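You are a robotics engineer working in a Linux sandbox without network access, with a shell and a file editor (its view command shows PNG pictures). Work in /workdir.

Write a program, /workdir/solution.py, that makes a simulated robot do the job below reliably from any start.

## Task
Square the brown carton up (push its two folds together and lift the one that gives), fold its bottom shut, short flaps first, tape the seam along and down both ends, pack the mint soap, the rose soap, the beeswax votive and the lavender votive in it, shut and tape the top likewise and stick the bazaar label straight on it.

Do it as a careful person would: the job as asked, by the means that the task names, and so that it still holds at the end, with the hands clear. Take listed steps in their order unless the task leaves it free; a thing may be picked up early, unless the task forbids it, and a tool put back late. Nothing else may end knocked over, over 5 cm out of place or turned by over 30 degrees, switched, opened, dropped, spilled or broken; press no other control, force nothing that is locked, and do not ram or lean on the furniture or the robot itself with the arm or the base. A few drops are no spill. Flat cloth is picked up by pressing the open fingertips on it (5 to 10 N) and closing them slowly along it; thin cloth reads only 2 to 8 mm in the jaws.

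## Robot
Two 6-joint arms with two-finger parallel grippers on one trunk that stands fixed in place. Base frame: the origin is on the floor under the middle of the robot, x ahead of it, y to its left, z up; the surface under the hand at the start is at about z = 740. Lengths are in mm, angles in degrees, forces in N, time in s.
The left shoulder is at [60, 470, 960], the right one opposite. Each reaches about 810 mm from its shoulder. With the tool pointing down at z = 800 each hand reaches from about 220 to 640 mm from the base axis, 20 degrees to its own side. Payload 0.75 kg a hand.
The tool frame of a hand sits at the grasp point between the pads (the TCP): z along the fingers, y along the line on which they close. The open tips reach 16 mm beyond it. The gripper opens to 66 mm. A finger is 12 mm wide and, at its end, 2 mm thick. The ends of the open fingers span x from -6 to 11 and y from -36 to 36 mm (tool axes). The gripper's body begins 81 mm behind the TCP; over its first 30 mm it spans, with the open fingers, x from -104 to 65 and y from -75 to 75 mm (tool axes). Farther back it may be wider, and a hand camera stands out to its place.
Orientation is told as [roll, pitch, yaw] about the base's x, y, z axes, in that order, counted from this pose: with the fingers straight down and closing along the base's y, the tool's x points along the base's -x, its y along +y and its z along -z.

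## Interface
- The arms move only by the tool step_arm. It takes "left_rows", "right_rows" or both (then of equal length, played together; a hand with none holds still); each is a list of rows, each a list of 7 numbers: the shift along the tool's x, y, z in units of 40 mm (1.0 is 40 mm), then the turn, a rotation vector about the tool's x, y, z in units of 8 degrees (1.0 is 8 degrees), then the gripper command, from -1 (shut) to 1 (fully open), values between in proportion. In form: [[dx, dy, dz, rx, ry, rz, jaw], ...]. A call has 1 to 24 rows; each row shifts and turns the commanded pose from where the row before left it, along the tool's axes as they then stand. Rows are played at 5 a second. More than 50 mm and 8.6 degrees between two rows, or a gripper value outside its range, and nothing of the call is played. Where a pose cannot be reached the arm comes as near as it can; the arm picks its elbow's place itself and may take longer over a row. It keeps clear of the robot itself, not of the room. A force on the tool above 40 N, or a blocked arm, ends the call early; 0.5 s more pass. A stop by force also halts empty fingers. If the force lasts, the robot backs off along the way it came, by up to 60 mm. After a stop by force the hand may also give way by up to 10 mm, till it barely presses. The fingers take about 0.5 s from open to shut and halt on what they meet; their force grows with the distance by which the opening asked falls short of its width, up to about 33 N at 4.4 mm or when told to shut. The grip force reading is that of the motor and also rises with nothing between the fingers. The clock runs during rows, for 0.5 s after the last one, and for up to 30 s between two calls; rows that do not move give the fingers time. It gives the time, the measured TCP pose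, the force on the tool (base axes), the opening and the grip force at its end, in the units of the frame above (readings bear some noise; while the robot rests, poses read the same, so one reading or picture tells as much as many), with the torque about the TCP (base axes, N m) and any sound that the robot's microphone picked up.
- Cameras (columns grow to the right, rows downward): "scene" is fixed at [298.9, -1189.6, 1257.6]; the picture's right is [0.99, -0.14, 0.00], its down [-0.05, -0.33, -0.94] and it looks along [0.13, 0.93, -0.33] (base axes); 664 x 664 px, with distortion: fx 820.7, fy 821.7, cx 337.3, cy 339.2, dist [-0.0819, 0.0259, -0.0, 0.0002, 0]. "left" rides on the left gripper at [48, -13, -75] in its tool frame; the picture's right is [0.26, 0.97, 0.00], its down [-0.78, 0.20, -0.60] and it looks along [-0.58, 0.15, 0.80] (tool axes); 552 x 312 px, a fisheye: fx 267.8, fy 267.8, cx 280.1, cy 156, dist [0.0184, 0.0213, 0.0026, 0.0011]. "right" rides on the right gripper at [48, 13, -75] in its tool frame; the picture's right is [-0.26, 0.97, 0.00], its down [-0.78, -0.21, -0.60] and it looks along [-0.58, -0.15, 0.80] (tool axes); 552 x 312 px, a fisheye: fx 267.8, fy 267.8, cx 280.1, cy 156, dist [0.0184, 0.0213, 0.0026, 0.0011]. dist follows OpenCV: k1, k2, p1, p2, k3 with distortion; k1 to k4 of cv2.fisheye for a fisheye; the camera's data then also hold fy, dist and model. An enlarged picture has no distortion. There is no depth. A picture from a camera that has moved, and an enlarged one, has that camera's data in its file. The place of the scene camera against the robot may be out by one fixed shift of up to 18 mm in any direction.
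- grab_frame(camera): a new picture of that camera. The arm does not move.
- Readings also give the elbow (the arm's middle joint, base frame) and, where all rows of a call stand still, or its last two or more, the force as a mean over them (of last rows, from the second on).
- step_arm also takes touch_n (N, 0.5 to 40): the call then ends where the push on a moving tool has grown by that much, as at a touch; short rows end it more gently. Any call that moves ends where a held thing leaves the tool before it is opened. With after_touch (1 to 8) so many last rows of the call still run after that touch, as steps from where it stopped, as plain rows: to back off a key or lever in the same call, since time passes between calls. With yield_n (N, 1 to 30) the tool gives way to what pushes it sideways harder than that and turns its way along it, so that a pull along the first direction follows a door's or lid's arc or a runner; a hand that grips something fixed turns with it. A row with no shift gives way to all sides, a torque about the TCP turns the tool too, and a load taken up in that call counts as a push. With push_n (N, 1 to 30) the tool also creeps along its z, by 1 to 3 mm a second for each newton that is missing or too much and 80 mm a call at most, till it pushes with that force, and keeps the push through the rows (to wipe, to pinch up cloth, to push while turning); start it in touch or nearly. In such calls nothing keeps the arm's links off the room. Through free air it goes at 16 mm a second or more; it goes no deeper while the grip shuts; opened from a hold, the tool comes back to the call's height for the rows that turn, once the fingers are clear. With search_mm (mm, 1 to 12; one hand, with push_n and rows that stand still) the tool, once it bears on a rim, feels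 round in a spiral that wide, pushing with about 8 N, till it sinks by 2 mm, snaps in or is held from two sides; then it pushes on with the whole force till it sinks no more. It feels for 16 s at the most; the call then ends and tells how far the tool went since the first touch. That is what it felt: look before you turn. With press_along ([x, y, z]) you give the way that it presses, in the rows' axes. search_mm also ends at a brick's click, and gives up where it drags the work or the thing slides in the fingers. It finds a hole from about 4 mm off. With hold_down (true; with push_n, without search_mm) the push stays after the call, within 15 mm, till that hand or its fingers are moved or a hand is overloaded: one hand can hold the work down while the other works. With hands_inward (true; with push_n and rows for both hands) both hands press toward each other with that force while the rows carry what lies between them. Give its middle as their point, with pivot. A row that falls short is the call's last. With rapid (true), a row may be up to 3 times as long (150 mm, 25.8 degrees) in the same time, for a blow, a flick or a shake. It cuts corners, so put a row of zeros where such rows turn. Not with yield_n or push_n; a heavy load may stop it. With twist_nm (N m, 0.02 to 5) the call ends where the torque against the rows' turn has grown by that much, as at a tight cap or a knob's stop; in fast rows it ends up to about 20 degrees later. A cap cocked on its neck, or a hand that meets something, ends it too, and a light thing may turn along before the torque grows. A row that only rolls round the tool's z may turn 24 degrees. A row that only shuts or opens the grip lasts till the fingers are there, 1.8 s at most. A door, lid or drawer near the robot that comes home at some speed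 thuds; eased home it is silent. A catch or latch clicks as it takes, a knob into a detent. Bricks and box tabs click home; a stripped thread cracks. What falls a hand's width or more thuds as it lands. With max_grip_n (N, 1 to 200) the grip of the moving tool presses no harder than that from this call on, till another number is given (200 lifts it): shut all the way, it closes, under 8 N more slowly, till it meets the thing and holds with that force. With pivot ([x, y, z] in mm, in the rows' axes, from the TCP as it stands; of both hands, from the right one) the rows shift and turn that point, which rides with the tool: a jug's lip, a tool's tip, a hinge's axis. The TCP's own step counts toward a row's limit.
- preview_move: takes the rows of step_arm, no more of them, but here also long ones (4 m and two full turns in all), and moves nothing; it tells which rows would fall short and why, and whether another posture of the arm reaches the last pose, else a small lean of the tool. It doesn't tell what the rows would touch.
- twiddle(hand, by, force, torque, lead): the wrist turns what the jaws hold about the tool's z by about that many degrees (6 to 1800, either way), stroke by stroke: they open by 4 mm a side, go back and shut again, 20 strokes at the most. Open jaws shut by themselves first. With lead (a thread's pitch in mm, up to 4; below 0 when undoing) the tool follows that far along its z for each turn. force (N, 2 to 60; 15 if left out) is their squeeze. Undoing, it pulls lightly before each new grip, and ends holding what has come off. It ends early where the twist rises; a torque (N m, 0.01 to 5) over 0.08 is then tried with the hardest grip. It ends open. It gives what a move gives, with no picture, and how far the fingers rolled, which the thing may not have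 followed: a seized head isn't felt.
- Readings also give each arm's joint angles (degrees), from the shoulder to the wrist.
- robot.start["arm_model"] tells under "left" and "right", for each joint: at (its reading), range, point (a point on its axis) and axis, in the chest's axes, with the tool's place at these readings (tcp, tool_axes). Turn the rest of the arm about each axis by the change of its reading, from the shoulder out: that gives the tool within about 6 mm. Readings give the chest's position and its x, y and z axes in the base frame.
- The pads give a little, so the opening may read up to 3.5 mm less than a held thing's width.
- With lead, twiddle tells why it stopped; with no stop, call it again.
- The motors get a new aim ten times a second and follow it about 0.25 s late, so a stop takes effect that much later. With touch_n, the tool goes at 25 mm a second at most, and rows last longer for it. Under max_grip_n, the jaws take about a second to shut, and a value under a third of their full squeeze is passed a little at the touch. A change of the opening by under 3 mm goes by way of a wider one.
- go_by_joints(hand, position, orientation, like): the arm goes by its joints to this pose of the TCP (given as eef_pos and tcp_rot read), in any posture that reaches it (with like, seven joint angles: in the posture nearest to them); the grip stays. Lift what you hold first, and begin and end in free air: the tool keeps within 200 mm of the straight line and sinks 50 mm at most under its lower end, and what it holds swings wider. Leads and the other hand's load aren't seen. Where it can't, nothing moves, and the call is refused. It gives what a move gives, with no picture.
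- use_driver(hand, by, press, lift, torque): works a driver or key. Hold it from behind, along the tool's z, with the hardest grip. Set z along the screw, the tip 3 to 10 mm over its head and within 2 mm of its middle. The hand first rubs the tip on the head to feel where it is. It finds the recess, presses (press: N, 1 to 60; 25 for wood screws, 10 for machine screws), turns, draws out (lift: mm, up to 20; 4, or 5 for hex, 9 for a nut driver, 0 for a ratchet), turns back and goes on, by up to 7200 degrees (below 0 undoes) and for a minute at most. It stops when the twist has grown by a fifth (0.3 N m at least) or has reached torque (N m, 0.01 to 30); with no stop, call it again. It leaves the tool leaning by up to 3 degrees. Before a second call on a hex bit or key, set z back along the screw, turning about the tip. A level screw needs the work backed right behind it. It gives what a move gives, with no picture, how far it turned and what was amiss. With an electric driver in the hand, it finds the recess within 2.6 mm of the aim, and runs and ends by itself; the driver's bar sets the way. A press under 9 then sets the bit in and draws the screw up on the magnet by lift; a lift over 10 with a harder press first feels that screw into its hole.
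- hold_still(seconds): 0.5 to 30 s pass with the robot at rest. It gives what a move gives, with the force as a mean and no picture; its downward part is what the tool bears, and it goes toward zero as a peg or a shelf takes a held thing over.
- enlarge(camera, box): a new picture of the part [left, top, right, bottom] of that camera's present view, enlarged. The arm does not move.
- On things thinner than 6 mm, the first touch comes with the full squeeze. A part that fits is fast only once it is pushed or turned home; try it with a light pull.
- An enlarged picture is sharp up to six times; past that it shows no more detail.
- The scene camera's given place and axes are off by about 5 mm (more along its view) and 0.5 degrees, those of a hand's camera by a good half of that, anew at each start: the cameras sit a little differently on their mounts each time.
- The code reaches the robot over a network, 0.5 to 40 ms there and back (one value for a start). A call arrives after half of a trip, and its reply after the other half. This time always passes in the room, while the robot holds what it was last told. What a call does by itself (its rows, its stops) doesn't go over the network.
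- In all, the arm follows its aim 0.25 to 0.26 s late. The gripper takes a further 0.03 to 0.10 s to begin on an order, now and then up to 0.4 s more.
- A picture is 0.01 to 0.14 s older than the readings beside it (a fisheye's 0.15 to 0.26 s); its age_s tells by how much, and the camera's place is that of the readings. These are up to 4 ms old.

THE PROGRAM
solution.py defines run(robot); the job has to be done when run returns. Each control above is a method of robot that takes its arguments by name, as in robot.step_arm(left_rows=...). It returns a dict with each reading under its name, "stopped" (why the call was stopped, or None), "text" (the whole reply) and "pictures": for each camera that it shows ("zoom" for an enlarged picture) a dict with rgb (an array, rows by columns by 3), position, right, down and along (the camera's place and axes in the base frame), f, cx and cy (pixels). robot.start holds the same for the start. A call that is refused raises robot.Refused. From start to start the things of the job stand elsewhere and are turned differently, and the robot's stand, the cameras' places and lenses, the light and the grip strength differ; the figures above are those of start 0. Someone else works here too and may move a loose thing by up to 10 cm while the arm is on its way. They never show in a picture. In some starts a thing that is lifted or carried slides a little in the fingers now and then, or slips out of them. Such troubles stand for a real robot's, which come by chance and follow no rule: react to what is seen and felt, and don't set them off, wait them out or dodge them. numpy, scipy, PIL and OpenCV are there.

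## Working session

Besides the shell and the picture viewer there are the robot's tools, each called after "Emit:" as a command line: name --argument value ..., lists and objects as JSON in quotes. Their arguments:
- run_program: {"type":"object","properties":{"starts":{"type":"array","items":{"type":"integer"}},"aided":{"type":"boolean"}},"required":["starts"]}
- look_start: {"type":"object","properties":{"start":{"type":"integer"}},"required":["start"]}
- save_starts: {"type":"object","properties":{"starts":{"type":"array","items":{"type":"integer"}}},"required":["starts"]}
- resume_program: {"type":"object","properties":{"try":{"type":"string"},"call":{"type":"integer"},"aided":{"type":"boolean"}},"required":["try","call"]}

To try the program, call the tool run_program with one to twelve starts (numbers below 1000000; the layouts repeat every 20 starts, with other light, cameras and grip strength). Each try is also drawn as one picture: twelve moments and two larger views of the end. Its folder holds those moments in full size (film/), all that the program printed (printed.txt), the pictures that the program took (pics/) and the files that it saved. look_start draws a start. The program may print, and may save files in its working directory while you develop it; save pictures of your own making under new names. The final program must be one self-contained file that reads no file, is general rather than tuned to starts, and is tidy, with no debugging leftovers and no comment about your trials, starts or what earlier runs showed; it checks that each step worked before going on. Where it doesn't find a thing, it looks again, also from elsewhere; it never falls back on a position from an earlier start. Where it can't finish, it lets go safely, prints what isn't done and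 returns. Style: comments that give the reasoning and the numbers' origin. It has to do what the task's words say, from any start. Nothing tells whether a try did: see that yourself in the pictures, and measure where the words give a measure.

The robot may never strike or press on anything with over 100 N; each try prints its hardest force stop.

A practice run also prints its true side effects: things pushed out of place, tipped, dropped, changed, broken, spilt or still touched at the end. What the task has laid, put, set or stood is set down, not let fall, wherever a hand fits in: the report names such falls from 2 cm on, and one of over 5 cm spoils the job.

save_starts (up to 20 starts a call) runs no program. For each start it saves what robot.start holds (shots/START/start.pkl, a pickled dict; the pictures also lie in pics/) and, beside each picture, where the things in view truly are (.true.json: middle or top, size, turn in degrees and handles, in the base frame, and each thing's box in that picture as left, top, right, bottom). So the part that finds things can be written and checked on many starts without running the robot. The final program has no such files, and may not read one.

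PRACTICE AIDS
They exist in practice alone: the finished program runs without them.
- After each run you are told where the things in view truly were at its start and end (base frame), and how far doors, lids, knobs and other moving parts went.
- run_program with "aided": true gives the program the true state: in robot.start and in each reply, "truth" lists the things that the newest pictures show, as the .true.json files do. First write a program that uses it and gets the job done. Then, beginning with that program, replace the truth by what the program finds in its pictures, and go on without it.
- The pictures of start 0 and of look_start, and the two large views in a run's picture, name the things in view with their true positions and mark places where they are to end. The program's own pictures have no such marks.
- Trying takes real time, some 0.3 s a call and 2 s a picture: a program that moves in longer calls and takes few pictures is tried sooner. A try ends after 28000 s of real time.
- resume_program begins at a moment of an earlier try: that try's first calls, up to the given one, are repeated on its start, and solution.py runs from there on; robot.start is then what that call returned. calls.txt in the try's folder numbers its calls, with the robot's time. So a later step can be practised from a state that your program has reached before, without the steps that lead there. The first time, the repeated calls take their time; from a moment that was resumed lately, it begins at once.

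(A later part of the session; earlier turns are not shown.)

```bash
cd /workdir && cat fin/06*.py fin/07*.py
```

```text
# ---------------------------------------------------------------- finding things

# Looks at the table as (x, y, azimuth, lean, roll). Each arm's set turns every joint widely, to show its error.
SURVEY = {"left": [(470, 60, -100, 75, 180), (440, -100, -60, 30, 90), (470, 60, -80, 45, -90),
                   (450, -300, -80, 45, -90), (470, 60, 0, 60, 180), (470, 60, 60, 30, 90)],
          "right": [(450, -300, 60, 75, 180), (450, -300, 120, 15, 0), (470, 60, 140, 45, 90),
                    (440, -100, 80, 45, 90), (450, -300, 0, 45, 180), (450, -300, -100, 30, -90)]}
PARK = {"left": Row(vec(320, 240, 1090), aim(-70, 22)), "right": Row(vec(310, -450, 1050), aim(40, 8))}
# Where to look for a thing that is not where it was.
SWEEP = [("left", 420, 100), ("right", 450, -200), ("right", 520, -500), ("left", 580, 100), ("right", 600, -150)]


def camera_axis(hand):
    return vec(-0.58, 0.15 * SIDE[hand], 0.8)


def looking(hand, target, R, distance):
    """The pose in which a hand's camera has the target in the middle of its picture."""
    return Row(target - R @ (vec(48, -13 * SIDE[hand], -75) + camera_axis(hand) * distance), R, OPEN)


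def sound(found):
    """Whether a fit may be trusted: a right one has 55 to 100 % of its outline on edges, a wrong one under 35."""
    return found.share > 0.45 and found.count >= 12


class Finder(Body):
    """Knows where the loose things and the carton are, and keeps the room up to date with them."""

    def __init__(self, robot):
        super().__init__(robot)
        self.places, self.carton, self.edges = {}, None, None
        # The leaflet stands beyond the things, 700 or more ahead, and leans back by over 20 degrees.
        self.room["leaflet"] = moved([block((200, 0, 200), 0, (400, 600, 500))], vec(695, 0, TABLE_Z), turn(Y, 20))

    @property
    def spot(self):
        """Where both hands reach all round the carton, and far enough on the table to press on it."""
        return vec(max(400, self.edges[0] + 85), -195, 0)

    def parked(self, hand):
        return norm(self.arms[hand].p - PARK[hand].p) < 1

    def park(self, *hands):
        for hand in hands:
            if not self.parked(hand) and not self.arms[hand].busy:
                self.go(hand, PARK[hand])
                if self.arms[hand].jaw < OPEN:      # shut fingers fill half of the camera's picture
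                    self.move(hand, Row(jaw=OPEN))

    def note(self, name, place):
        self.places[name] = place
        self.room[name] = at_place(KINDS[name].solid, place)

    def forget(self, name):
        del self.places[name], self.room[name]

    def note_carton(self, carton):
        self.carton = carton
        for k, (wall, flap, far_flap) in enumerate(carton.sides()):
            self.room[f"carton wall {k}"], self.room[f"carton flap {k}"] = [wall, far_flap], [flap]

    def survey(self):
        """Looks over the table from many postures, which finds the things and the arms' errors together."""
        self.room["unknown"] = [block((600, 0, 780), 0, (800, 1400, 80))]
        views = [self.look(hand) for hand in SIDE]
        self.park(*SIDE)
        for hand, looks in SURVEY.items():
            views.append(self.look(hand))
            for x, y, *way in looks:
                self.go(hand, looking(hand, vec(x, y, TABLE_Z), aim(*way), 350))
                views.append(self.look(hand))
            self.park(hand)
        errors = {hand: arm.errors for hand, arm in self.arms.items()}
        # The big and the brightly coloured things show even in the blurred maps of the raw readings.
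        for names, reaches in ((["flat carton", *GOODS], (36, 24, 16, 10)), (KINDS, (10, 6, 4, 3))):
            places, errors, share = calibrate(views, {name: seek(views, name)[1] for name in names}, errors, reaches)
            views = [view.corrected(errors[view.hand]) for view in views]
        if share < 0.6:
            raise Trouble("the pictures of the table do not agree with each other")
        for hand, arm in self.arms.items():
            arm.correct(errors[hand])
            arm.restart(*arm.sent)
        self.edges = table_edges(views)
        for name, place in places.items():
            self.note(name, place)
        for name in places:
            self.find(name, views)
        del self.room["unknown"]

    def look_at(self, hand, target, distance=330.0, toward=None, slant=0.0):
        """A new view of a point, about slant from straight down and, if given, toward an azimuth."""
        options = []
        for az, lean, roll in product(range(-180, 180, 20), (0, 20, 40, 60), (0, 90, -90, 180)):
            R = aim(az, lean, roll)
            sight = R @ camera_axis(hand)
            wanted = aim(azimuth(sight) if toward is None else toward, slant)[:, 2]
            options.append(([looking(hand, target, R, distance)], -norm(sight - wanted) * 40))
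        plan = self.choose(hand, options, OPEN, enough=30, other=self.other(hand))
        if plan is None:
            raise Trouble(f"the {hand} hand cannot look at {np.round(target)}")
        self.go(hand, plan.way[0], plan.qs[0])
        return self.look(hand)

    def refit(self, name, views):
        """Seeks a thing in these views: where it was, then near there, then anywhere."""
        walls = self.carton.boxes() if self.carton else []
        was = self.places[name]

        def model(place):
            return seen_parts(views, {**self.places, name: place}, [name], walls)

        def fitted(guess):
            return fit(model, guess, (20, 20, 15), (16, 10, 6, 4, 3))

        for near in (False, was, None):
            found = fitted(was if near is False else seek(views, name, near)[1])
            for shift in (49, -49) * is_soap(name):      # its two ends are that far apart, and one may pass for the other
                other = found.x + heading(found.x[2] + 90) * shift
                if colour_shown(model(other)) > colour_shown(model(found.x)) + 1:
                    found = fitted(other)
            if sound(found) and max(found.doubt[:2]) < 3:
                self.note(name, found.x)
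                return True
        return False

    def find(self, name, views=()):
        """Finds a thing anew, in those views if it shows there, else by looking about. Tells how far it has moved."""
        was = self.places[name]
        if not (views and self.refit(name, views)):
            for hand, x, y in [("left" if was[1] > 0 else "right", *was[:2])] + SWEEP:
                hand = "right" if self.left.busy else hand
                self.park(*set(SIDE) - {hand})
                if self.refit(name, [self.look_at(hand, vec(x, y, TABLE_Z))]):
                    break
            else:
                raise Trouble(f"the {name} is not to be seen")
        change = self.places[name] - was
        return norm(change[:2]) + abs(wrap(change[2], KINDS[name].period or 1))

    def fit_carton(self, views, make, guesses, spread):
        """The best fit of make(*numbers) to the views from the guesses, and from places round the first if need be."""
        screens = [box for name in self.places for box in self.room[name]]

        def model(x):
            c = make(*x)
            tape = [block(c.top + Z * 3, c.yaw, (LONG, 30, 1))] * bool(min(c.folds[[1, 3]]) > 78)      # it may hide the seam
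            return [(view, colour, c.boxes(), screens + tape) for view in views for colour in ("card", "shade")]

        def fitted(guess):
            # The outer outline pulls the place in from afar; the inner edges are too many for that.
            rough = fit(lambda x: model(x)[::2], guess, np.r_[spread[:3], vec(*spread[3:]) / 2], (36, 24, 16)).x
            return fit(model, np.r_[rough[:3], guess[3:]], spread, (16, 12, 8, 6, 4, 3), rough)

        found = [fitted(guess) for guess in guesses]
        for distance, az in product((45, 90), range(0, 360, 60)):
            if max(each.share for each in found) < 0.68:
                found.append(fitted(np.r_[guesses[0][:2] + heading(az)[:2] * distance, guesses[0][2:]]))
        best = max(found, key=lambda each: each.share).x
        found += [fitted(np.r_[best[:3], guess[3:]]) for guess, each in zip(guesses, found) if norm(each.x[:3] - best[:3]) > 4]
        # A flap seen edge on fits the outlines at a wrong fold too; the faces' brightness tells the two apart.
        centre = make(*best).top
        return max(found, key=lambda each: each.share - 3.5 * sum(mottle(view, make(*each.x).boxes(), centre) for view in views))

    def see_tube(self, make, guesses, spread, looks):
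        """Takes one look after another till the carton fits; tells whether it does.

        A look is (hand, toward, slant), or just (hand,) for one from where that hand is.
        """
        views = [self.look("left")] if self.parked("left") else []
        for hand, *way in looks:
            views.append(self.look_at(hand, self.carton.p + Z * 40, 340, *way) if way else self.look(hand))
            found = self.fit_carton(views[-2:], make, guesses, spread)
            if found.share > 0.68 and found.count > 60 and max(found.doubt[:2]) < 2:
                self.note_carton(make(*found.x))
                return True
        return False

    def see_carton(self, *changes, looks=(("right", 40, 25), ("right", 80, 45), ("right", 0, 35))):
        """Finds the standing carton anew. Each change, as {side: fold}, is one way that its flaps may stand now."""
        c = self.carton
        guesses = [np.r_[c.p[:2], c.yaw % 360, c.skew, [change.get(k, c.folds[k]) for k in range(8)]] for change in changes or [{}]]
        sway = 0.1 if c.folds[5] > 45 else 5      # it sways on its long far flaps while they are open
        if not self.see_tube(Carton.standing, guesses, (20, 20, 8, 5, 15, 15, 15, 15, 0.1, sway, 0.1, sway), looks):
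            raise Trouble("the carton is not seen standing")
        return self.carton


# ---------------------------------------------------------------- moving the goods

SEAM = 133.0      # the seam's azimuth at which the right wrist gets the gun over both ends of the carton
PACKING_LEANS = 26, 30      # steeper, the hand does not reach the carton's floor; flatter, it meets the rim
HANDOVER = vec(335, 65, TABLE_Z)      # beside the carton, where both hands reach well
SCATTER = (0, -8, 7), (8, 0, -7), (0, 8, -7), (-8, 0, 7)      # how far off in x, y and yaw a good may land
# The hand's lean forward and sideways, its azimuth against the thing's yaw, and how far past the middle it grips.
Grip = namedtuple("Grip", "lean side turn beyond")
ALL_LEANS = range(0, 65, 8)


def holding(name, place, grip, rise=0.0):
    """The tool's pose as it grips a good at a place: across a soap's width, or round a votive's upper half."""
    between = turn(Z, place[2] + grip.turn) @ turn(X, grip.side)      # the plane midway between the pads
    middle = level(place, TABLE_Z + (13 if is_soap(name) else 18) + rise)
    return Row(middle + between @ vec(grip.beyond, 0, 11.5), between @ aim(0, grip.lean))


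def backed(row, back, up, jaw=None):
    """A pose behind and over a grip, from which neither pad sweeps across the thing."""
    return Row(row.p - row.R[:, 2] * back + unit(Z - row.R[:, 1] * row.R[2, 1]) * up, row.R, jaw)


def squared(name, grip):
    """How a good comes to sit in a grip: held aslant, it turns square to the pads."""
    return grip._replace(side=0, turn=90 * np.sign(grip.turn) if is_soap(name) else grip.turn)


def footprint(boxes):
    """Points round the edges of boxes, seen from above."""
    ring = np.array([a + (b - a) * t for a, b in zip(SQUARE, np.roll(SQUARE, -1, 0)) for t in np.arange(0, 1, 0.1)])
    return np.vstack([box.p + (np.clip(ring / norm(ring)[:, None] if box.round else ring, -1, 1) * box.half[:2]) @ box.R.T[:2]
                      for box in boxes])


def apart(points, boxes):
    """The least level distance from each of the points to the upright boxes."""
    return np.min([box_gaps(box._replace(half=box.half + Z * 1000), points) for box in boxes], 0)


class Mover(Finder):
    """Picks the goods up and sets them down."""

    def __init__(self, robot):
        super().__init__(robot)
        self.held = None      # the good in the fingers, with its hand and its grip

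    def grip_plan(self, hand, name, leans, place=None, jaw=OPEN, sides=(0,), skews=(0,), shifts=(0,), least=3):
        """(plan, grip) for taking a good with that hand, or (None, None) if the hand has less room than least."""
        options = {}
        turns = product((90, -90), skews, shifts) if is_soap(name) else product(range(-180, 180, 15), (0,), (0,))
        for lean, side, (az, skew, shift) in product(leans, sides, turns):
            grip = Grip(lean, side, az + skew, shift)
            row = holding(name, self.places[name] if place is None else place, grip)
            # Leaning sideways, the upper finger barely gets past the top edge: of a soap at 20, of a votive at 30.
            merit = -abs(lean - 26) / 6 - side ** 2 / (25 if is_soap(name) else 90) - abs(skew) / 4 - abs(shift) / 8
            if norm(row.p - row.R[:, 2] * HAND - shoulder(hand)) < UPPER + FORE and merit > -20:
                options[grip] = [backed(row, 35, 40, jaw), row, Row(row.p + Z * 60, row.R)], merit
        plan = self.choose(hand, options.values(), jaw, (name,), 12)
        if plan is None or plan.gap < least or plan.worth < -25:
            return None, None
        return plan, next(grip for grip, (way, _) in options.items() if way is plan.way)

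    def grip_plans(self, name):
        """The hands' ways to take a good, best first: plain ones, and then those that get by other things or reach far."""
        narrow = dict(leans=ALL_LEANS, jaw=59, shifts=(0, -16, 16), least=-4)
        slanted = dict(leans=ALL_LEANS, sides=range(-30, 31, 10), skews=range(-24, 25, 12), shifts=(0, -10), least=-4)
        for kinds in ([dict(leans=(15, 28, 40))], [narrow, slanted]):
            found = [pair for hand, kind in product(SIDE, kinds) if (pair := self.grip_plan(hand, name, **kind))[0]]
            yield from sorted(found, key=lambda pair: -pair[0].worth)

    def take(self, name, plan, grip):
        """Grips a good and lifts it. Tells whether it is held; if not, its place is known anew."""
        hand, arm, was = plan.hand, self.arms[plan.hand], self.places[name]
        self.park(*set(SIDE) - {hand})
        above = self.begin(plan, f"grip the {name}")[0]
        if self.find(name, [self.look(hand)]) > 15:
            return False
        if norm(arm.p - above.p) > 1:      # it was not to be seen from there
            self.park(*set(SIDE) - {hand})
            self.begin(plan, f"grip the {name}")
        row = holding(name, self.places[name] if is_soap(name) else level(self.places[name], was[2]), grip)
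        self.move(hand, backed(row, 20, 18), speed=80)
        if grip.side:      # the open jaws have only 4 mm to spare
            self.settle(hand)
        if not self.move(hand, row, speed=80, may_stop=True):
            self.move(hand, Row(jaw=SHUT), STAY, STAY, max_grip_n=20)      # soap and wax are soft
            arm.load = np.array([[*(row.R.T @ (level(self.places[name], TABLE_Z + 15) - row.p)), 42 if is_soap(name) else 31]])
            # The goods are 46 and 48 across: less as the pads give, more if held aslant.
            if 40 < arm.opening < 58 and not self.move(hand, Row(row.p + Z * 60), speed=100, may_stop=True):
                self.forget(name)
                self.held = name, hand, grip
                return True
        self.release(hand, OPEN)
        self.move(hand, Row(above.p))
        self.find(name)
        return False

    def release(self, hand, jaw):
        self.move(hand, Row(jaw=min(jaw, OPEN)), STAY, STAY, max_grip_n=200)      # a limited grip would stay slow
        self.arms[hand].load, self.held = NO_LOAD, None

    def put(self, name, plan):
        """Sets the held good down at the end of the plan's way and draws the hand back along it."""
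        arm = self.arms[plan.hand]
        *over, down = self.begin(plan, f"set the {name} down")
        self.move(plan.hand, *over[1:], Row(down.p + Z * 8), speed=80)
        self.feel(plan.hand, -Z, 24, lag=2)
        self.release(plan.hand, arm.opening + 11)
        self.move(plan.hand, *over[::-1], speed=90)

    def put_aside(self):
        """Sets the held good on a free spot; one that has slipped out is noted as being below the hand."""
        name, hand, grip = self.held
        arm = self.arms[hand]
        place = level(arm.at, 0)
        if arm.opening > 40:
            plan, place = self.setting_plan(hand, name, squared(name, grip), [block(self.spot, SEAM, (LONG, WIDE, 1))], False)
            self.put(name, plan)
        else:
            self.release(hand, OPEN)
        self.note(name, place)

    def free_spots(self, hand, name, kept_free):
        """Places on the table in that hand's reach, best first: those with room, near where the hands pass things."""
        spots = (CELLS + Z * TABLE_Z)[::4, ::4].reshape(-1, 3)
        things = [box for other, boxes in self.room.items() for box in boxes if other not in ("table", name)]
        things += at_place([block((-150, -17, TABLE_Z), 0, (200, 120, 1))], self.places["tape gun"])      # the hand's room
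        room = np.minimum(apart(spots, things) - 45, apart(spots, kept_free) - 30)
        good = ((room > 0) & (norm((spots - shoulder(hand))[:, :2]) < 630)
                & (spots[:, 0] > self.edges[0] + 42) & (spots[:, 1] < self.edges[1] - 42))
        return spots[good][np.argsort((norm(spots - HANDOVER) / 6 - np.minimum(room, 30))[good])]

    def setting_plan(self, hand, name, grip, kept_free, for_packing):
        """(plan, place) for setting a good down outside those boxes, or (None, None)."""
        for spot in self.free_spots(hand, name, kept_free)[:60]:
            options = []
            for az in range(-180, 180, 15):
                place = vec(*spot[:2], az - grip.turn)
                askew = abs(wrap(az - 60, 180)) * is_soap(name)      # from the way the right hand points there
                if apart(footprint(at_place(GOODS[name].solid, place)), kept_free).min() > 3:
                    options.append(([holding(name, place, grip, 60), holding(name, place, grip)], -askew / 4, place))
            plan = self.choose(hand, [option[:2] for option in options], 58, (name,), 10)
            if plan and plan.gap > 4:
                place = next(place for way, _, place in options if way is plan.way)
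                if not for_packing or all(self.grip_plan("right", name, PACKING_LEANS, place + off)[0] for off in SCATTER):
                    return plan, place
        return None, None

    def moving_plans(self, name, kept_free, for_packing):
        for plan, grip in self.grip_plans(name):
            setting, place = self.setting_plan(plan.hand, name, squared(name, grip), kept_free, for_packing)
            if setting:
                return plan, grip, setting, place
        return None

    def relocate(self, name, kept_free, for_packing=False):
        """Sets a good down outside those boxes, and if so asked where the right hand can take it for packing."""
        for _ in range(4):
            plans = self.moving_plans(name, kept_free, for_packing)
            if plans is None:
                return False
            plan, grip, setting, place = plans
            if self.take(name, plan, grip):
                self.put(name, setting)
                self.note(name, place)
                self.find(name, [self.look(plan.hand)])
                return True
        raise Trouble(f"the {name} could not be taken")

    def clear_away(self, name, kept_free, for_packing=False):
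        """Relocates a good; where the hands find no room for that, its neighbours go first."""
        others = [other for other in GOODS if other != name and len(self.places[other]) == 3]
        others.sort(key=lambda other: norm((self.places[other] - self.places[name])[:2]))
        while not self.relocate(name, kept_free, for_packing):
            if not others:
                raise Trouble(f"no way is found to move the {name}")
            wanted = [block(self.places[name], 0, (150, 150, 1), True)] + [block(HANDOVER, 0, (110, 110, 1), True)] * for_packing
            self.relocate(others.pop(0), kept_free + wanted)

    def in_the_way(self, boxes, plans=()):
        """The goods that stand in those boxes or would be brushed by a hand that follows one of the plans."""
        gaps = [self.room.gaps(plan.hand, plan.qs, self.arms[plan.hand].balls(SHUT)) for plan in plans]
        return [name for name in GOODS if name in self.places
                and (apart(footprint(self.room[name]), boxes).min() < 0 or any(each[name].min() < 3 for each in gaps))]
```

```bash
cd /workdir && cat fin/08*.py
```

```text
# ---------------------------------------------------------------- squaring the carton and standing it up

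OVERBEND = 139.0      # a crease springs back by about 40 %, so the walls are pressed to their stop at 135


def flat_outline(place, margin=0.0):
    return block(level(place, TABLE_Z), place[2], vec(LONG + WIDE, 2 * (HINGES[1] + FLAP), 0) + 2 * margin)


def folds_apart(a, b):
    """How far the flat carton's two folds are from each other at two places."""
    return sum(norm(level(a - b, 0) + (heading(a[2]) - heading(b[2])) * s * (LONG + WIDE) / 2) for s in (1, -1))


def dragged(place, spot, stroke):
    """The flat carton's places as a spot of it is drawn along; friction resists turning as if at 130 mm out."""
    places = [place]
    for _ in range(6):
        lever = np.cross(Z, turn(Z, places[-1][2]) @ spot)
        spin = lever @ stroke / 6 / (130 ** 2 + spot @ spot)
        places.append(places[-1] + stroke / 6 - lever * spin + Z * math.degrees(spin))
    return places


def fold_arc(left_fold, u, skew):
    """Where the right fold is when the walls stand at that angle."""
    return left_fold + u * (LONG + WIDE * cosd(skew)) + Z * WIDE * sind(skew)


def at_fold(foot, R, height):
    """A leaning hand whose lower fingertip stands on the table, opened till the upper one is that high over foot.

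    A flat carton gives only if it is pushed within a millimetre or two of its creases' axes; pushed
    at its boards' outer corners, it locks. The arm is not that exact, but the table and the jaws are.
    """
    across = R[:, 1] * np.sign(R[2, 1])
    span = height / across[2]
    return tip_row(foot + Z * height - across * span / 2, R, max(span - 5, SHUT))      # each tip is 2.5 thick


class Opener(Mover):
    """Turns the flat carton into a tube that stands with its bottom flaps up."""

    def squaring_plans(self, place, least):
        """The left and the right hand's ways to square the carton at a place; None if worth less than least."""
        u, found = heading(place[2]), []
        for skip, offset in product(((), tuple(GOODS)), (0, -25, 25)):
            fold = level(place, TABLE_Z) - u * (LONG + WIDE) / 2 + np.cross(Z, u) * offset
            options = {"left": [], "right": []}
            for lean, roll, yaw in product((32, 27, 37), (90, -90), (0, -15, 15, -30, 30)):
                merit = -abs(yaw) / 5 - abs(lean - 32) / 2 - abs(offset) / 15 - 5 * len(skip) / 4
                # Each hand leans from outside, the left one more in the end, to clear the rising wall.
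                R, end = aim(place[2] + yaw, lean, roll), aim(place[2] + yaw, 43, roll)
                options["left"].append(([at_fold(fold - u * 6 + Z * z, R, BOARD) for z in (70, 0)]
                                        + [at_fold(fold + Z * 12, end, BOARD)], merit))
                R, height = aim(place[2] + 180 + yaw, lean, roll), BOARD + WIDE * sind(2)
                options["right"].append(([at_fold(fold + u * (LONG + WIDE + 7) + Z * z, R, height) for z in (70, 0)]
                                         + [at_fold(fold_arc(fold, u, skew), R, height) for skew in (45, 90, OVERBEND)], merit))
            plans = [self.choose(hand, options[hand], 12, ("flat", "carton", *skip), 12) for hand in SIDE]
            if all(plans) and min(plan.worth for plan in plans) > least:
                found.append(plans)
        return max(found, key=lambda plans: plans[0].worth + plans[1].worth, default=None)

    def standing_plan(self, lying):
        """The right hand's way to pinch the upper bottom flap, let the tube hang from it and stand it on the spot."""
        az, hinge = lying.yaw + 90, lying.hinge(1)
        hang = vec(max(hinge[0] - 18, 350), np.clip(hinge[1], -260, -130), 990)
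        goal = self.spot + heading(SEAM - 90) * (WIDE + BOARD) / 2 + Z * (TABLE_Z + 2 * HINGES[1] + FLAP)
        options = []
        for lean, roll, side in product((85, 77, 69), (90, -90), (0, -15, 15, -30, 30)):
            def pose(p, az, lean):
                return Row(p - aim(az, lean)[:, 2] * FLAP / 2, aim(az, lean, roll) @ turn(Y, side))
            # The hand comes in slanting, over the robot's stand. The hanging tube bends the crease by 5 degrees.
            ahead = hinge - heading(az) * 68
            options.append(([pose(ahead + Z * 50, az, 66), pose(ahead - Z * 8, az, 66), pose(hinge, az, lean),
                             pose(hinge + Z * 50, az, lean), pose(hinge + (hang - hinge) * 0.8 + Z * 8, az, 55),
                             pose(hang, az, -5), pose(goal + Z * 30, SEAM - 90, -5), pose(goal + Z * 2, SEAM - 90, -5),
                             pose(goal + Z * 62, SEAM - 90, 5)],
                            -abs(side) / 5 - (85 - lean) / 4))
        return self.choose("right", options, 60, ("flat", "carton", *GOODS), 15)

    def squaring_place(self):
        """The nearest place for the flat carton at which both hands can square it, and their plans for that."""
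        here = self.places["flat carton"]
        others = [vec(*place) for place in product(range(380, 481, 25), range(-320, -139, 20), range(-110, -59, 10))]
        fixed = footprint(self.room["tape gun"] + self.room["label"])
        for place in [here] + sorted(others, key=lambda other: folds_apart(other, here)):
            least = -9 if place is here else 2      # a drag falls short, so it aims at a clearly better place
            if place is not here and apart(fixed, [flat_outline(place)]).min() < 20:
                continue
            left_fold = level(place, 0) - heading(place[2]) * (LONG + WIDE) / 2
            standing = self.standing_plan(Carton.lying(*left_fold[:2], place[2], 80))
            if standing and standing.worth > least and (plans := self.squaring_plans(place, least)):
                return place, plans
        raise Trouble("there is no place where both hands can square the carton")

    def drag(self, goal, kept_free):
        """One stroke toward the goal with the open fingertips pressed on the flat carton."""
        place, options = self.places["flat carton"], []
        fixed = footprint(self.room["tape gun"] + self.room["label"])
        nearest = min(apart(fixed, [flat_outline(place)]).min(), 12)
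        for a, b in product(range(-150, 151, 50), (-40, 0, 40)):      # on the walls, which do not give
            spot = vec(a, b, 0)
            start, end = (level(x, TABLE_Z + 12) + turn(Z, x[2]) @ spot for x in (place, goal))
            for share in (1.15, 0.6):
                stroke = (end - start) * share
                places = dragged(place, spot, stroke)
                if min(apart(fixed, [flat_outline(x)]).min() for x in places) >= nearest - 2:
                    for lean in (5, 20, 35):
                        R = aim(azimuth(start - shoulder("right")), lean)
                        way = [tip_row(tip, R, OPEN) for tip in (start + Z * 50, start, start + stroke)]
                        options.append((way, -folds_apart(places[-1], goal) / 2 - lean / 5, places))
        plan = self.choose("right", [option[:2] for option in options], OPEN, ("flat", *GOODS))
        if plan is None:
            raise Trouble("the flat carton cannot be drawn nearer")
        places = next(places for way, _, places in options if way is plan.way)
        swept = [flat_outline(x, 10) for x in places]
        for name in self.in_the_way(swept, [plan]):
            self.clear_away(name, swept + kept_free)
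        self.park("left")
        _, start, end = self.begin(plan, "drag the carton")
        self.move("right", Row(start.p + Z * 8))
        self.feel("right", -Z, 24, step=2, lag=2)
        z = self.right.at[2]
        self.move("right", Row(level(start.p, z), push=-Z * 7), STAY, Row(level(end.p, z)), STAY,
                  Row(push=NIL), Row(end.p + Z * 50), speed=60)
        self.note("flat carton", places[-1])
        self.find("flat carton", [self.look_at("right", level(self.places["flat carton"], TABLE_Z), 380)])

    def hemmed_in(self):
        """The goods that no hand could take well once the carton stands on its spot."""
        flat = self.room.pop("flat carton")
        self.room["carton"] = Carton.standing(*self.spot[:2], SEAM, 90, 0, -30, 0, -30, 90, 90, 90, 90).boxes()
        best = {name: next(self.grip_plans(name), [None])[0] for name in GOODS}
        self.room["flat carton"] = flat
        del self.room["carton"]
        return [name for name, plan in best.items() if plan is None or plan.gap < 8 or plan.worth < 2]

    def lay_ready(self):
        """Brings the flat carton to where it can be squared, with the goods out of the way; gives the plans."""
        tried = set()
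        for _ in range(10):
            place, plans = self.squaring_place()
            behind = unit(level(-plans[0].way[0].R[:, 2], 0))
            kept_free = [block(self.spot, SEAM, (LONG + 70, WIDE + 70, 1)), flat_outline(place, 10),
                         block(plans[0].way[0].p + behind * 50, azimuth(behind), (120, 70, 1))]
            if place is not self.places["flat carton"]:
                self.drag(place, kept_free)
                continue
            for name in self.in_the_way(kept_free[:1], plans):
                self.clear_away(name, kept_free)
            for name in sorted(set(self.hemmed_in()) - tried):
                tried.add(name)
                self.relocate(name, kept_free)
            self.park(*SIDE)
            self.begin(plans[0], "reach the left fold")
            self.begin(plans[1], "reach the right fold")
            if self.find("flat carton", [self.look(hand) for hand in SIDE]) < 8 and all(
                    norm(self.arms[plan.hand].p - plan.way[0].p) < 1 for plan in plans):
                return plans
        raise Trouble("the flat carton could not be laid ready")

    def push_open(self, left, right, u, skew):
        """Pushes the right fold toward the left one, which a fingertip stops, and lifts it round its arc."""
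        L, R = self.left, self.right
        start = right.way[1].p - u * 7 - fold_arc(NIL, u, 2)
        flat = (right.way[1].p - left.way[1].p) @ u - 9      # between the hands, once both touch
        self.move("left", Row(left.way[1].p + Z * 8), speed=50)
        self.feel("left", -Z, 20, step=2, lag=2)
        planted = L.at
        if skew < 6:
            self.move("right", Row(right.way[1].p + Z * 12), Row(right.way[1].p - Z * 3, push=-Z * 3), STAY, speed=50)
            touch = R.at[2]
            self.move("right", Row(level(R.p, touch - 0.5)))
            for _ in range(6):      # pressed on the table, the fingertip would not slide
                if R.at[2] < touch + 0.6:
                    self.move("right", Row(R.p + Z * 0.8))
            for _ in range(6):
                before = R.at
                self.move("right", Row(R.p - u * 6, push=-Z * 2 - u * 3), may_stop=True)
                if (R.at - L.at) @ u < flat + 3 and (before - R.at) @ u < 3:
                    break
            start = R.at - fold_arc(NIL, u, 2)
        else:      # a fold that is already up does not lock, and gives way unfelt
            beside = fold_arc(start, u, skew) + (u * cosd(skew / 2) + Z * sind(skew / 2)) * 20
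            self.move("right", Row(beside + Z * 40), Row(beside))

        def arc(angle, force):
            """The fingertip stays in the notch between the fold's boards if it presses along the short wall."""
            inward = -u * cosd(angle) - Z * sind(angle)
            return Row(fold_arc(start, u, angle) + inward * min(2, angle / 20), push=inward * force)

        def lift(force, *angles, stay=STAY):
            nonlocal start
            before, way = L.at, [arc(max(angle, skew), force) for angle in angles]
            held = [stay._replace(push=u * 0.8 * force * cosd(angles[-1]))] * len(way)
            stop = self.together({"left": held, "right": way}, may_stop=True)
            start = start + u * min((L.at - before) @ u, 0)      # the carton follows as the left arm gives way
            return stop or (L.at - planted) @ u > 8      # or the left fingertip has ridden over its fold

        # The creases need 10 N along the carton to give, up to about 30 degrees, and then less and less.
        if lift(6, 2, 10) or lift(13, 10, 14, 14) or lift(12, 22, 30) or lift(8, 38, 45) or (R.at - L.at) @ u > flat - 30:
            self.together({"left": [Row(push=NIL)], "right": [Row(right.way[1].p + Z * 3, push=NIL)]})
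            self.together({plan.hand: [plan.way[0]] for plan in (left, right)})
            return
        lift(6, 52, 60)
        lift(5, 70, 80, stay=Row(L.p + left.way[2].p - left.way[1].p - u * 6, left.way[2].R))
        lift(5, 87, 95)
        self.move("left", Row(push=NIL), Row(L.p - L.R[:, 2] * 50), Row(L.p - u * 110 + Z * 150), speed=120)
        # Past upright, the fingertip's height alone sets the angle.
        there = np.linspace(95, OVERBEND, 6)
        self.move("right", *(arc(angle, 4) for angle in there), STAY, STAY, *(arc(angle, 0) for angle in there[::-1]),
                  Row(arc(90, 0).p + Z * 45), speed=50)

    def see_lying(self, *skews):
        """Finds the tube as it lies on a long wall; gives the place that it would have if it were flat."""
        c = self.carton
        fold = c.wall(3) - c.R[:, 0] * LONG / 2
        looks = ("right", 30, 50), ("left", -40, 45), ("right", 70, 30)
        if not self.see_tube(Carton.lying, [vec(*fold[:2], c.yaw, skew) for skew in skews], (20, 20, 8, 12), looks):
            raise Trouble("the carton is not seen lying")
        c = self.carton
        return level(c.wall(3) + c.R[:, 0] * WIDE / 2, c.yaw)

    def square(self):
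        """Opens the flat carton till it stays nearly square by itself."""
        for _ in range(6):
            if self.carton is None:
                plans, skew = self.lay_ready(), 2.0
            else:
                self.park("left")
                place, skew = self.see_lying(80, 45, 15, 3), self.carton.skew
                if skew > 72:
                    return
                self.note("flat carton", place)
                plans = self.squaring_plans(place, -30)
                if plans is None:
                    break
                self.park("right")
                for plan in plans:
                    rise = Z * WIDE * sind(skew) * (plan.hand == "right")
                    self.go(plan.hand, plan.way[0]._replace(p=plan.way[0].p + rise), plan.qs[0])
            place = self.places["flat carton"]
            self.forget("flat carton")
            self.note_carton(Carton.lying(*(place - heading(place[2]) * (LONG + WIDE) / 2)[:2], place[2], 80))
            self.push_open(*plans, heading(place[2]), skew)
        raise Trouble("the carton does not stay square")

    def stand_up(self):
        """Stands the squared tube on the spot, bottom flaps up."""
        for _ in range(3):
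            lying = self.carton
            if lying.stands:
                return
            way = self.begin(self.standing_plan(lying), "pinch the carton's flap")
            self.move("right", Row(jaw=60), *way[1:3], speed=100)
            self.move("right", Row(jaw=SHUT), STAY, STAY, max_grip_n=200)
            self.move("right", *way[3:7], speed=100)
            self.move("right", way[7], speed=40)
            self.move("right", Row(jaw=45), STAY, way[8])
            self.note_carton(Carton.standing(*self.spot[:2], SEAM, lying.skew, *[0] * 8))
            try:
                self.see_carton()
            except Trouble:
                self.note_carton(lying)
                self.see_lying(lying.skew)
        raise Trouble("the carton could not be stood up")
```

```bash
cd /workdir && cat fin/09*.py fin/11*.py fin/13*.py
```

```text
# ---------------------------------------------------------------- folding the flaps

# A fingertip's path as (inward, up) from the crease of a flap that is half over, with a lean that clears the crease.
PRESSING = [(62, 50, 74), (62, 34, 66), (60, 18, 58), (58, 4, 52)]
# Two fingertips press the bent long flaps down along their arcs: (above the seam, opening, force).
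SHUTTING = [(100, OPEN, 0), (52, OPEN, 0), (32, OPEN, 6), (18, 52, 13), (6, 42, 20), (2, 40, 26)]
END_LOOKS = ("right", SEAM, 55), ("right", 90, 40), ("right", 40, 30)


def gathering(c, k, along, R, inward):
    """A fingertip's way to push a long flap that leans outward in by so much, and back; that takes under 3 N."""
    outside = 52 * sind(c.folds[k]) / cosd(c.folds[k])
    marks = (outside - 35, 100, 0), (outside - 30, 52, 0), (outside - 4, 52, 0), (inward, 50, 3), (inward, 50, 3), (-25, 55, 0), (-35, 105, 0)
    return [tip_row(c.by_hinge(k, far, up, along), R, SHUT, -c.out(k) * force) for far, up, force in marks]


def pointing(az, direction, roll):
    """Tool axes that are rolled about the level line at az, and then swung to point along direction."""
    axis = np.cross(heading(az), direction)
    return from_rotvec(axis / max(norm(axis), 1e-9) * math.degrees(math.asin(min(1, norm(axis))))) @ aim(az, 90, roll)


def clamping(hand, swing, centre, yaw, roll, lean, gap=0.0, force=10.0):
    """A shut fingertip on the middle of an end wall, pressing toward the other hand; unless level, it is swung aside."""
    az = yaw + 180 * (hand == "left")
    R = pointing(az, aim(az - swing * (lean < 90), lean)[:, 2], roll)
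    return tip_row(centre - heading(az) * (LONG / 2 + BOARD + gap), R, SHUT, heading(az) * force)


class Folder(Opener):
    """Folds the flaps of the standing carton, and shifts it or turns it over."""

    def edge_plan(self, hand, k, last):
        """A finger's way to lie nearly level on a flap's top edge and push it to the fold last; an inward one goes on down.

        The hand comes at a slant if its reach asks for that.
        """
        c, options = self.carton, []
        first, ahead = min(c.folds[k], 40), -c.out(k) * np.sign(last)
        force = 10 if k % 2 else 7      # what buckles a flap that wide, and half as much again
        # The finger's lower edge has to slope against the drag, which friction alone does not manage.
        slopes = (16, 9, 2) if last > 0 else (12, 9)
        for along, yaw, slope, roll in product((0, -15, 15), range(-60, 61, 10), slopes, (0, 180)):
            def mark(tip, lean, push=0):
                return tip_row(tip, aim(azimuth(ahead) + yaw, lean, roll), SHUT, -Z * push)

            def on_edge(fold, lift, push=0):
                # The finger's lower edge begins 6 below its tip, and lies level at a lean of 72.
                beyond = np.interp(fold, (first, max(first, 15) + 0.1, 41), (16, 22, 10)) if last > 0 else 18
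                tip = (c.on_flap(k, fold, FLAP, along) + turn(Z, yaw) @ ahead * beyond / cosd(yaw)
                       + Z * (6 + beyond * sind(slope) + lift))
                return mark(tip, 72 + slope * cosd(yaw), push)
            way = [on_edge(first, 35), on_edge(first, 9)]
            way += [on_edge(fold, 0, force) for fold in np.linspace(first, last, int(abs(last - first) / 10) + 2)]
            if last > 0:
                aside = along + 10 * np.tan(math.radians(yaw))
                down = [(c.by_hinge(k, inward, up, aside), lean) for inward, up, lean in PRESSING]
                way += [mark(*each, force + more) for each, more in zip(down, (0, 0, 2, 4))]
                way += [way[-1], *(mark(*each) for each in down[-2::-1]), mark(down[0][0] + Z * 55, down[0][1])]
            else:
                way += [way[-1], *(on_edge(last * share, 0) for share in (0.8, 0.6)), on_edge(last * 0.6, 65)]
            options.append((way, -abs(along) / 10 - abs(yaw) / 5 - abs(slope - slopes[0]) * (2 if first < -8 else 0.5)))
        return self.choose(hand, options, SHUT, (f"carton flap {k}",), 10)

    def bend(self, hand, k, last=40):
        """Bends a flap by its top edge; it springs half way back.

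        Pushed from the side, the light carton would slide or shear; pressed from above, the table holds it.
        """
        arm, plan = self.arms[hand], self.edge_plan(hand, k, last)
        if plan is None or plan.worth < -18 or norm((self.carton.p - self.spot)[:2]) > 60:
            self.carry(False)
            plan = self.edge_plan(hand, k, last)
        self.park(*set(SIDE) - {hand})
        way = self.begin(plan, "bend a flap")
        self.move(hand, way[1])
        self.settle(hand)
        off = arm.at[2] - way[2].p[2] if self.feel(hand, -Z, 18, step=2, lag=2) else 0.0
        # The height that was felt holds for as long as the finger lies on the edge.
        rows = [row._replace(p=row.p + Z * off * (row.R @ Z @ way[0].R @ Z > 0.9999)) for row in way[2:]]
        if self.move(hand, *rows, speed=35, may_stop=True):
            self.move(hand, Row(arm.p + Z * 40), way[-1])
        self.park("left")

    def crease_short(self, k):
        """Squeezes a bent short flap against its own wall. It springs back by 45 %, and so comes to lie level."""
        c, options = self.carton, []
        az, first, r = azimuth(c.out(k)), c.folds[k], 43
        marks = [(r * sind(first) - 3, 80, OPEN), (r * sind(first) - 3, r * cosd(first) + 12, OPEN)]
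        marks += [(r * sind(fold), r * cosd(fold) + 2, OPEN) for fold in np.linspace(first, 110, 5)]
        marks += [(33, -28, 45), (21, -37, 26), (9, -40, 10)]      # the inner fingertip, and the opening
        for roll, side, along in product((90, -90), (0, -10, 10), (0, -12, 12)):
            R = aim(az, 0, roll) @ turn(Y, side)
            options.append(([tip_row(c.by_hinge(k, inward - jaw / 2, up, along), R, jaw) for inward, up, jaw in marks],
                            -abs(side) / 10 - abs(along) / 10))
        way = self.begin(self.choose("right", options, OPEN, (f"carton flap {k}", "carton wall")), "crease a short flap")
        self.move("right", *way[1:], STAY, STAY, speed=70)
        self.move("right", *way[-2:-6:-1], Row(way[0].p + Z * 5), speed=70)

    def fold_short_flaps(self):
        for k in (0, 2):
            for _ in range(6):
                fold = self.carton.folds[k]
                if fold > 84:      # any higher, and the long flaps jam on it
                    break
                if fold < 38:      # any steeper, and the fingertip would push the carton along the table
                    if k and self.carton.yaw % 360 > SEAM + 6:      # the right wrist could not follow
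                        self.centre()
                    self.bend("right" if k else "left", k)
                    self.see_carton({k: 45}, {k: 20}, {})
                else:
                    self.crease_short(k)
                    self.see_carton({k: 92}, {k: 68}, {k: 150}, {k: 92, 2 - k: 92}, {})
            if self.carton.folds[k] <= 84:
                raise Trouble("a short flap does not stay down")

    def gather(self):
        """Both hands push the spread long flaps upright against each other."""
        for inward in (16, 26, 34):
            c, pairs = self.carton, []
            if min(c.folds[[1, 3]]) > -9:
                return
            self.park(*SIDE)
            for along in (20, 40):
                options = [(gathering(c, 1, -along, aim(c.yaw - 90 + yaw, lean, roll), inward), -abs(yaw) / 5 - abs(lean - 60) / 2)
                           for yaw, lean, roll in product((0, -15, 15, 30), (52, 60, 68), (0, 180))]
                right = self.choose("right", options, SHUT, ("carton",))
                options = [(gathering(c, 3, along, aim(c.yaw + 90 + yaw, lean, roll), inward), -yaw / 3 - abs(lean - 60) / 2 - along / 10)
                           for yaw, lean, roll in product(range(25, 70, 10), (52, 60, 68), (0, 180))]
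                left = self.choose("left", options, SHUT, ("carton",))
                pairs += [(left, right)] * bool(left and right)
            self.in_step(pairs, "push the long flaps upright")
            self.park("left")
            self.see_carton({1: 5, 3: 5}, {1: 15, 3: -15}, {1: -15, 3: 15})

    def bend_long_flaps(self):
        """Bends both long flaps till they stay so far over that two fingertips can press them down together."""
        self.gather()
        for k, hand in ((3, "left"), (1, "right")):
            for _ in range(3):
                if self.carton.folds[k] < 40:
                    self.bend(hand, k)
                    self.see_carton({k: 46}, {k: 20}, {})

    def in_step(self, pairs, what):
        """Plays the best pair of the two hands' plans."""
        plans = max(pairs, key=lambda pair: pair[0].worth + pair[1].worth, default=[None])
        self.together({hand: self.begin(plan, what)[1:] for hand, plan in zip(SIDE, plans)}, speed=35)

    def shut_long_flaps(self):
        """Shuts both long flaps; the left hand stays to hold them down, with a fingertip on either side of the seam."""
        for _ in range(3):
            self.bend_long_flaps()
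            if min(self.carton.folds[[1, 3]]) > 33:
                self.centre()
                c = self.carton
                options = [([tip_row(c.top + c.out(0) * 50 + Z * up, aim(c.yaw + 180 - yaw, lean, roll), jaw, -Z * force)
                             for up, jaw, force in SHUTTING], -abs(yaw - 10) / 3 - abs(lean - 55) / 3 + roll / 90)
                           for yaw, lean, roll in product((0, 10, 20), (45, 55, 65), (0, 180))]
                way = self.begin(self.choose("left", options, OPEN, ("carton",), other=self.other("left")), "shut the long flaps")
                self.move("left", *way[1:], STAY, speed=30)
                if min(self.see_carton({1: 90, 3: 90}, {1: 90, 3: 55}, {1: 55, 3: 90}, looks=END_LOOKS).folds[[1, 3]]) > 78:
                    return
                self.let_up("left")
                self.park("left")
                self.see_carton({1: 46, 3: 46})
        raise Trouble("the long flaps could not be shut")

    def let_up(self, *hands):
        for hand in hands:
            if self.arms[hand].push.any():
                self.move(hand, Row(push=NIL), Row(self.arms[hand].p + Z * 70), speed=80)

    def clamp_plans(self, ways, over):
        """Both hands' plans, the best pair of those that ways(hand, sense, swing, lean, roll) gives for either sense."""
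        # The right wrist cannot point along the seam, and the left one has to keep off the robot's stand.
        slants = {"left": [(0, 72), (15, 72), (30, 72)] + [(40, 58)] * (not over), "right": [(33, 60)]}
        pairs = [[self.choose(hand, [(ways(hand, sense, *slant, roll), -slant[0] / 2)
                                     for slant, roll in product(slants[hand], range(-180, 180, 30))],
                              SHUT, ("carton",), 30 if over else 10) for hand in SIDE] for sense in (1, -1)[:1 + over]]
        pairs, what = [pair for pair in pairs if all(pair)], "turn the carton over" if over else "shift the carton"
        if not pairs:
            raise Trouble(f"no way is found to {what}")
        self.park(*SIDE)
        return {plan.hand: self.begin(plan, what) for plan in max(pairs, key=lambda pair: min(plan.worth for plan in pair))}

    def carry(self, over):
        """Takes the carton between two fingertips and slides it to the spot; with over, turns it over on the way."""
        c = self.carton
        grasp = level(c.p, c.p[2] - 34 if over else c.p[2] + 5)      # by its centre of mass
        goal = level(self.spot, TABLE_Z + c.top[2] - grasp[2] + 1 if over else grasp[2])

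        def way(hand, sense, swing, lean, roll):
            end = roll + 180 * sense * SIDE[hand] * over
            marks = [(grasp + Z * 60, c.yaw, roll, lean, 35, 0), (grasp, c.yaw, roll, lean, 25, 0),
                     (grasp, c.yaw, roll, lean, 0, 0), (grasp, c.yaw, roll, lean, 0, 10 if over else 6)]
            if over:      # in the air, the tips point at each other and roll as one
                marks += [(grasp + Z * 50, c.yaw, roll, lean)] + [(vec(415, -170, 945), 95, each, 90) for each in np.linspace(roll, end, 7)]
                marks += [(goal + Z * 50, SEAM, end, lean)]
            marks += [(goal, SEAM, end, lean, 0, 10 if over else 6), (goal, SEAM, end, lean, 0, 0),
                      (goal, SEAM, end, lean, 25, 0), (goal + Z * 80, SEAM, end, lean, 35, 0)]
            return [clamping(hand, swing, *mark) for mark in marks]

        ways = self.clamp_plans(way, over)
        self.together({hand: each[1:] for hand, each in ways.items()})
        folds = np.roll(c.folds, 4) if over else c.folds
        self.note_carton(Carton.standing(*goal[:2], SEAM, 180 - c.skew if over else c.skew, *folds))
        self.park("left")
        self.see_carton(*[{}, dict(enumerate(c.folds))][:1 + over])

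    def centre(self):
        """Brings the carton back to where the gun reaches both of its ends."""
        for _ in range(4):
            off = self.carton.p - self.spot
            if abs(off[0]) < 16 and abs(off[1]) < 22 and abs(wrap(self.carton.yaw - SEAM)) < 6:
                return
            self.carry(False)
        raise Trouble("the carton could not be brought to its spot")


# ---------------------------------------------------------------- packing

FLOOR = 2 * BOARD      # the carton's floor over the table
FLARE = -18.0          # the gripper's bracket needs the long flaps to lean out by this much
# Places (along, across) from the carton's middle. They leave a finger's room between the goods,
# and keep them clear of the short flaps as those are creased.
SLOTS = {"mint soap": (35, 30), "rose soap": (-35, -30), "beeswax votive": (-25, 43), "lavender votive": (25, -43)}


def spreading(c, k, along, R, jaw, r):
    """The fingertips' way to bend a long flap outward, r from its crease, which resists with up to 450 N mm."""
    way = [tip_row(c.by_hinge(k, 22, up, along), R, jaw, NIL) for up in (110, r)]
    for fold, moment in (0, 0), (-8, 200), (-20, 290), (-35, 380), (-50, 450), (-50, 450), (-32, 150), (-15, 0):
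        fold = min(fold, c.folds[k] - moment / 16)      # a flap that is bent already is a spring of 16 N mm a degree
        normal = c.out(k) * cosd(fold) + Z * sind(fold)
        way.append(tip_row(c.on_flap(k, fold, r, along) - normal * 5, R, jaw, normal * moment / r))
    return way + [tip_row(c.by_hinge(k, 8, up, along), R, jaw, NIL) for up in (60, 110)]


class Packer(Taper):
    """Spreads the upright carton's long flaps and fills it."""

    def pull_apart(self):
        """Both hands bend the long flaps outward against each other."""
        c, pairs = self.carton, []
        self.park(*SIDE)
        for along in (25, 45, 65):
            # The left fingertip pulls between the two right ones, so that the light carton cannot spin away.
            options = [(spreading(c, 1, -along, aim(c.yaw + 90, lean, roll), OPEN, 60), 0) for lean, roll in product((-7, 0, 10), (0, 180))]
            right = self.choose("right", options, OPEN, ("carton flap 1",), 15)
            if right:
                points, radii = arm_balls("right", right.qs[3], self.right.balls(OPEN))
                axes = [aim(*way) for way in product(range(0, 360, 20), (10, 25, 40, 50), (0, 90, -90, 180))]
                options = [(spreading(c, 3, along, R, SHUT, 50), -along / 10) for R in axes if R[:, 2] @ c.out(3) > -0.12]
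                left = self.choose("left", options, SHUT, ("carton flap 3",), 15, (points[0], radii))
                pairs += [(left, right)] * bool(left)
        self.in_step(pairs, "spread the long flaps")
        self.park("left")

    def spread(self):
        """Bends the long flaps outward. The left arm is too soft for that, so the far one is finished by its edge."""
        for k in (1, 1, 1, 3, 3, 3):
            if self.carton.folds[k] > FLARE:
                self.centre()
                if k == 1:
                    self.pull_apart()
                else:
                    self.bend("right", k, -56)
                self.see_carton({k: -25}, {k: -10}, {1: -25, 3: -25})
        if max(self.carton.folds[[1, 3]]) > FLARE + 6:
            raise Trouble("the long flaps do not stay spread")
        self.centre()

    def packing_plan(self, name, grip):
        """The right hand's way into the carton, pointing across it and a little toward the nearest corner."""
        c, (along, across), options = self.carton, SLOTS[name], []
        spot = c.p + c.out(0) * along + c.out(3) * across
        for yaw in (6, 12, 18, 26) if is_soap(name) else (5, 15, 25, 35):
            place = vec(*spot[:2], c.yaw - 90 * np.sign(across) + yaw * np.sign(along * across) - grip.turn)
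            options.append(([holding(name, place, grip, 180), holding(name, place, grip, FLOOR)], -yaw / 10, place))
        load, self.right.load = self.right.load, NO_LOAD      # the good itself is meant to come close
        plan = self.choose("right", [option[:2] for option in options], 57, ("table",))
        self.right.load = load
        return plan, plan and next(place for way, _, place in options if way is plan.way)

    def over_carton(self, place):
        return self.carton is not None and self.carton.folds[5] > 45 and norm((place - self.carton.p)[:2]) < LONG * 0.7

    def see_packed(self, name, place):
        """Tells whether a good shows in the carton near that place."""
        for toward in (None, self.carton.yaw, self.carton.yaw - 90):
            view = self.look("right") if toward is None else self.look_at("right", level(place, TABLE_Z), 330, toward, 12)
            found = fit(lambda x: seen_parts([view], {**self.places, name: np.r_[x, FLOOR]}, [name], self.carton.boxes()),
                        place, (15, 15, 15), (16, 10, 6, 4, 3))
            if sound(found):
                self.note(name, np.r_[found.x, FLOOR])
                return True
        return False

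    def pack(self, name):
        no_use = [block(self.carton.p, self.carton.yaw, (LONG + 30, WIDE + 70, 1))]
        for _ in range(7):
            if len(self.places[name]) > 3:      # it stands on the carton's floor
                self.see_carton()
                return
            plan, grip = self.grip_plan("right", name, PACKING_LEANS)
            if plan is None:
                no_use.append(block(self.places[name], 0, (1, 1, 1)))
                self.clear_away(name, no_use, True)
            elif self.take(name, plan, grip):
                plan, place = self.packing_plan(name, grip)
                self.put(name, plan)
                self.note(name, place)
                if not self.see_packed(name, place):
                    self.find(name)
        raise Trouble(f"the {name} could not be packed")


# ---------------------------------------------------------------- the job

class Job(Labeller):
    def steps(self):
        """The job's steps in their order. Each begins from what is seen, and so may be begun again."""
        return [("look the table over", self.survey),
                ("square the carton", self.square),
                ("stand it on end", self.stand_up),
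                ("fold the bottom's short flaps", self.fold_short_flaps),
                ("shut and tape the bottom", self.seal),
                ("turn the carton over", self.turn_over),
                ("spread the top's long flaps", self.spread),
                *((f"pack the {name}", lambda name=name: self.pack(name)) for name in SLOTS),
                ("fold the top's short flaps", self.fold_short_flaps),
                ("shut and tape the top", self.seal),
                ("lay the label on", self.lay_label),
                ("rub the label down", self.rub_label),
                ("draw the hands back", lambda: self.park(*SIDE))]

    def turn_over(self):
        for _ in range(3):
            if self.carton.folds[5] > 45:
                return
            self.centre()
            self.carry(True)
        raise Trouble("the carton is not turned over")

    def let_go(self):
        """Lifts the hands off what they touch, sets down what they hold, and draws them back."""
        for hand, arm in reversed(self.arms.items()):      # the gun's tape tears while the left hand still presses
            if not self.parked(hand):
                arm.restart(*arm.neutral())
                self.move(hand, Row(arm.p + Z * np.clip(TABLE_Z + 330 - arm.p[2], 0, 110)), may_stop=True)
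        if self.held:
            self.put_aside()
        elif self.gun_place is not None and "tape gun" not in self.places:
            self.put_gun()
        self.park(*SIDE)

    def look_again(self):
        """Finds the carton and the loose things as a mishap has left them."""
        if self.carton and self.carton.stands:
            self.see_carton({}, {1: 46, 3: 46})
        for name, place in list(self.places.items()):
            if len(place) == 3 and "unknown" not in self.room and not (name in GOODS and self.over_carton(place) and self.see_packed(name, place)):
                self.find(name)

    def attempt(self, step):
        """Does a step, and after a mishap begins it again, twice at the most."""
        for again in (True, True, False):
            try:
                return step()
            except Trouble:
                if not again:
                    raise
                self.let_go()
                self.look_again()


def run(robot):
    job = Job(robot)
    steps = job.steps()
    try:
        while steps:
            job.attempt(steps[0][1])
            steps.pop(0)
    except Trouble as trouble:
        print(f"Stopped, because {trouble}. Not done: {'; '.join(what for what, _ in steps)}.")
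        try:
            job.let_go()
        except Trouble as trouble:
            print(f"The hands stay where they are, because {trouble}.")
    else:
        print("The carton is packed, taped and labelled" + "".join(f", but {flaw}" for flaw in job.flaws) + ".")
```

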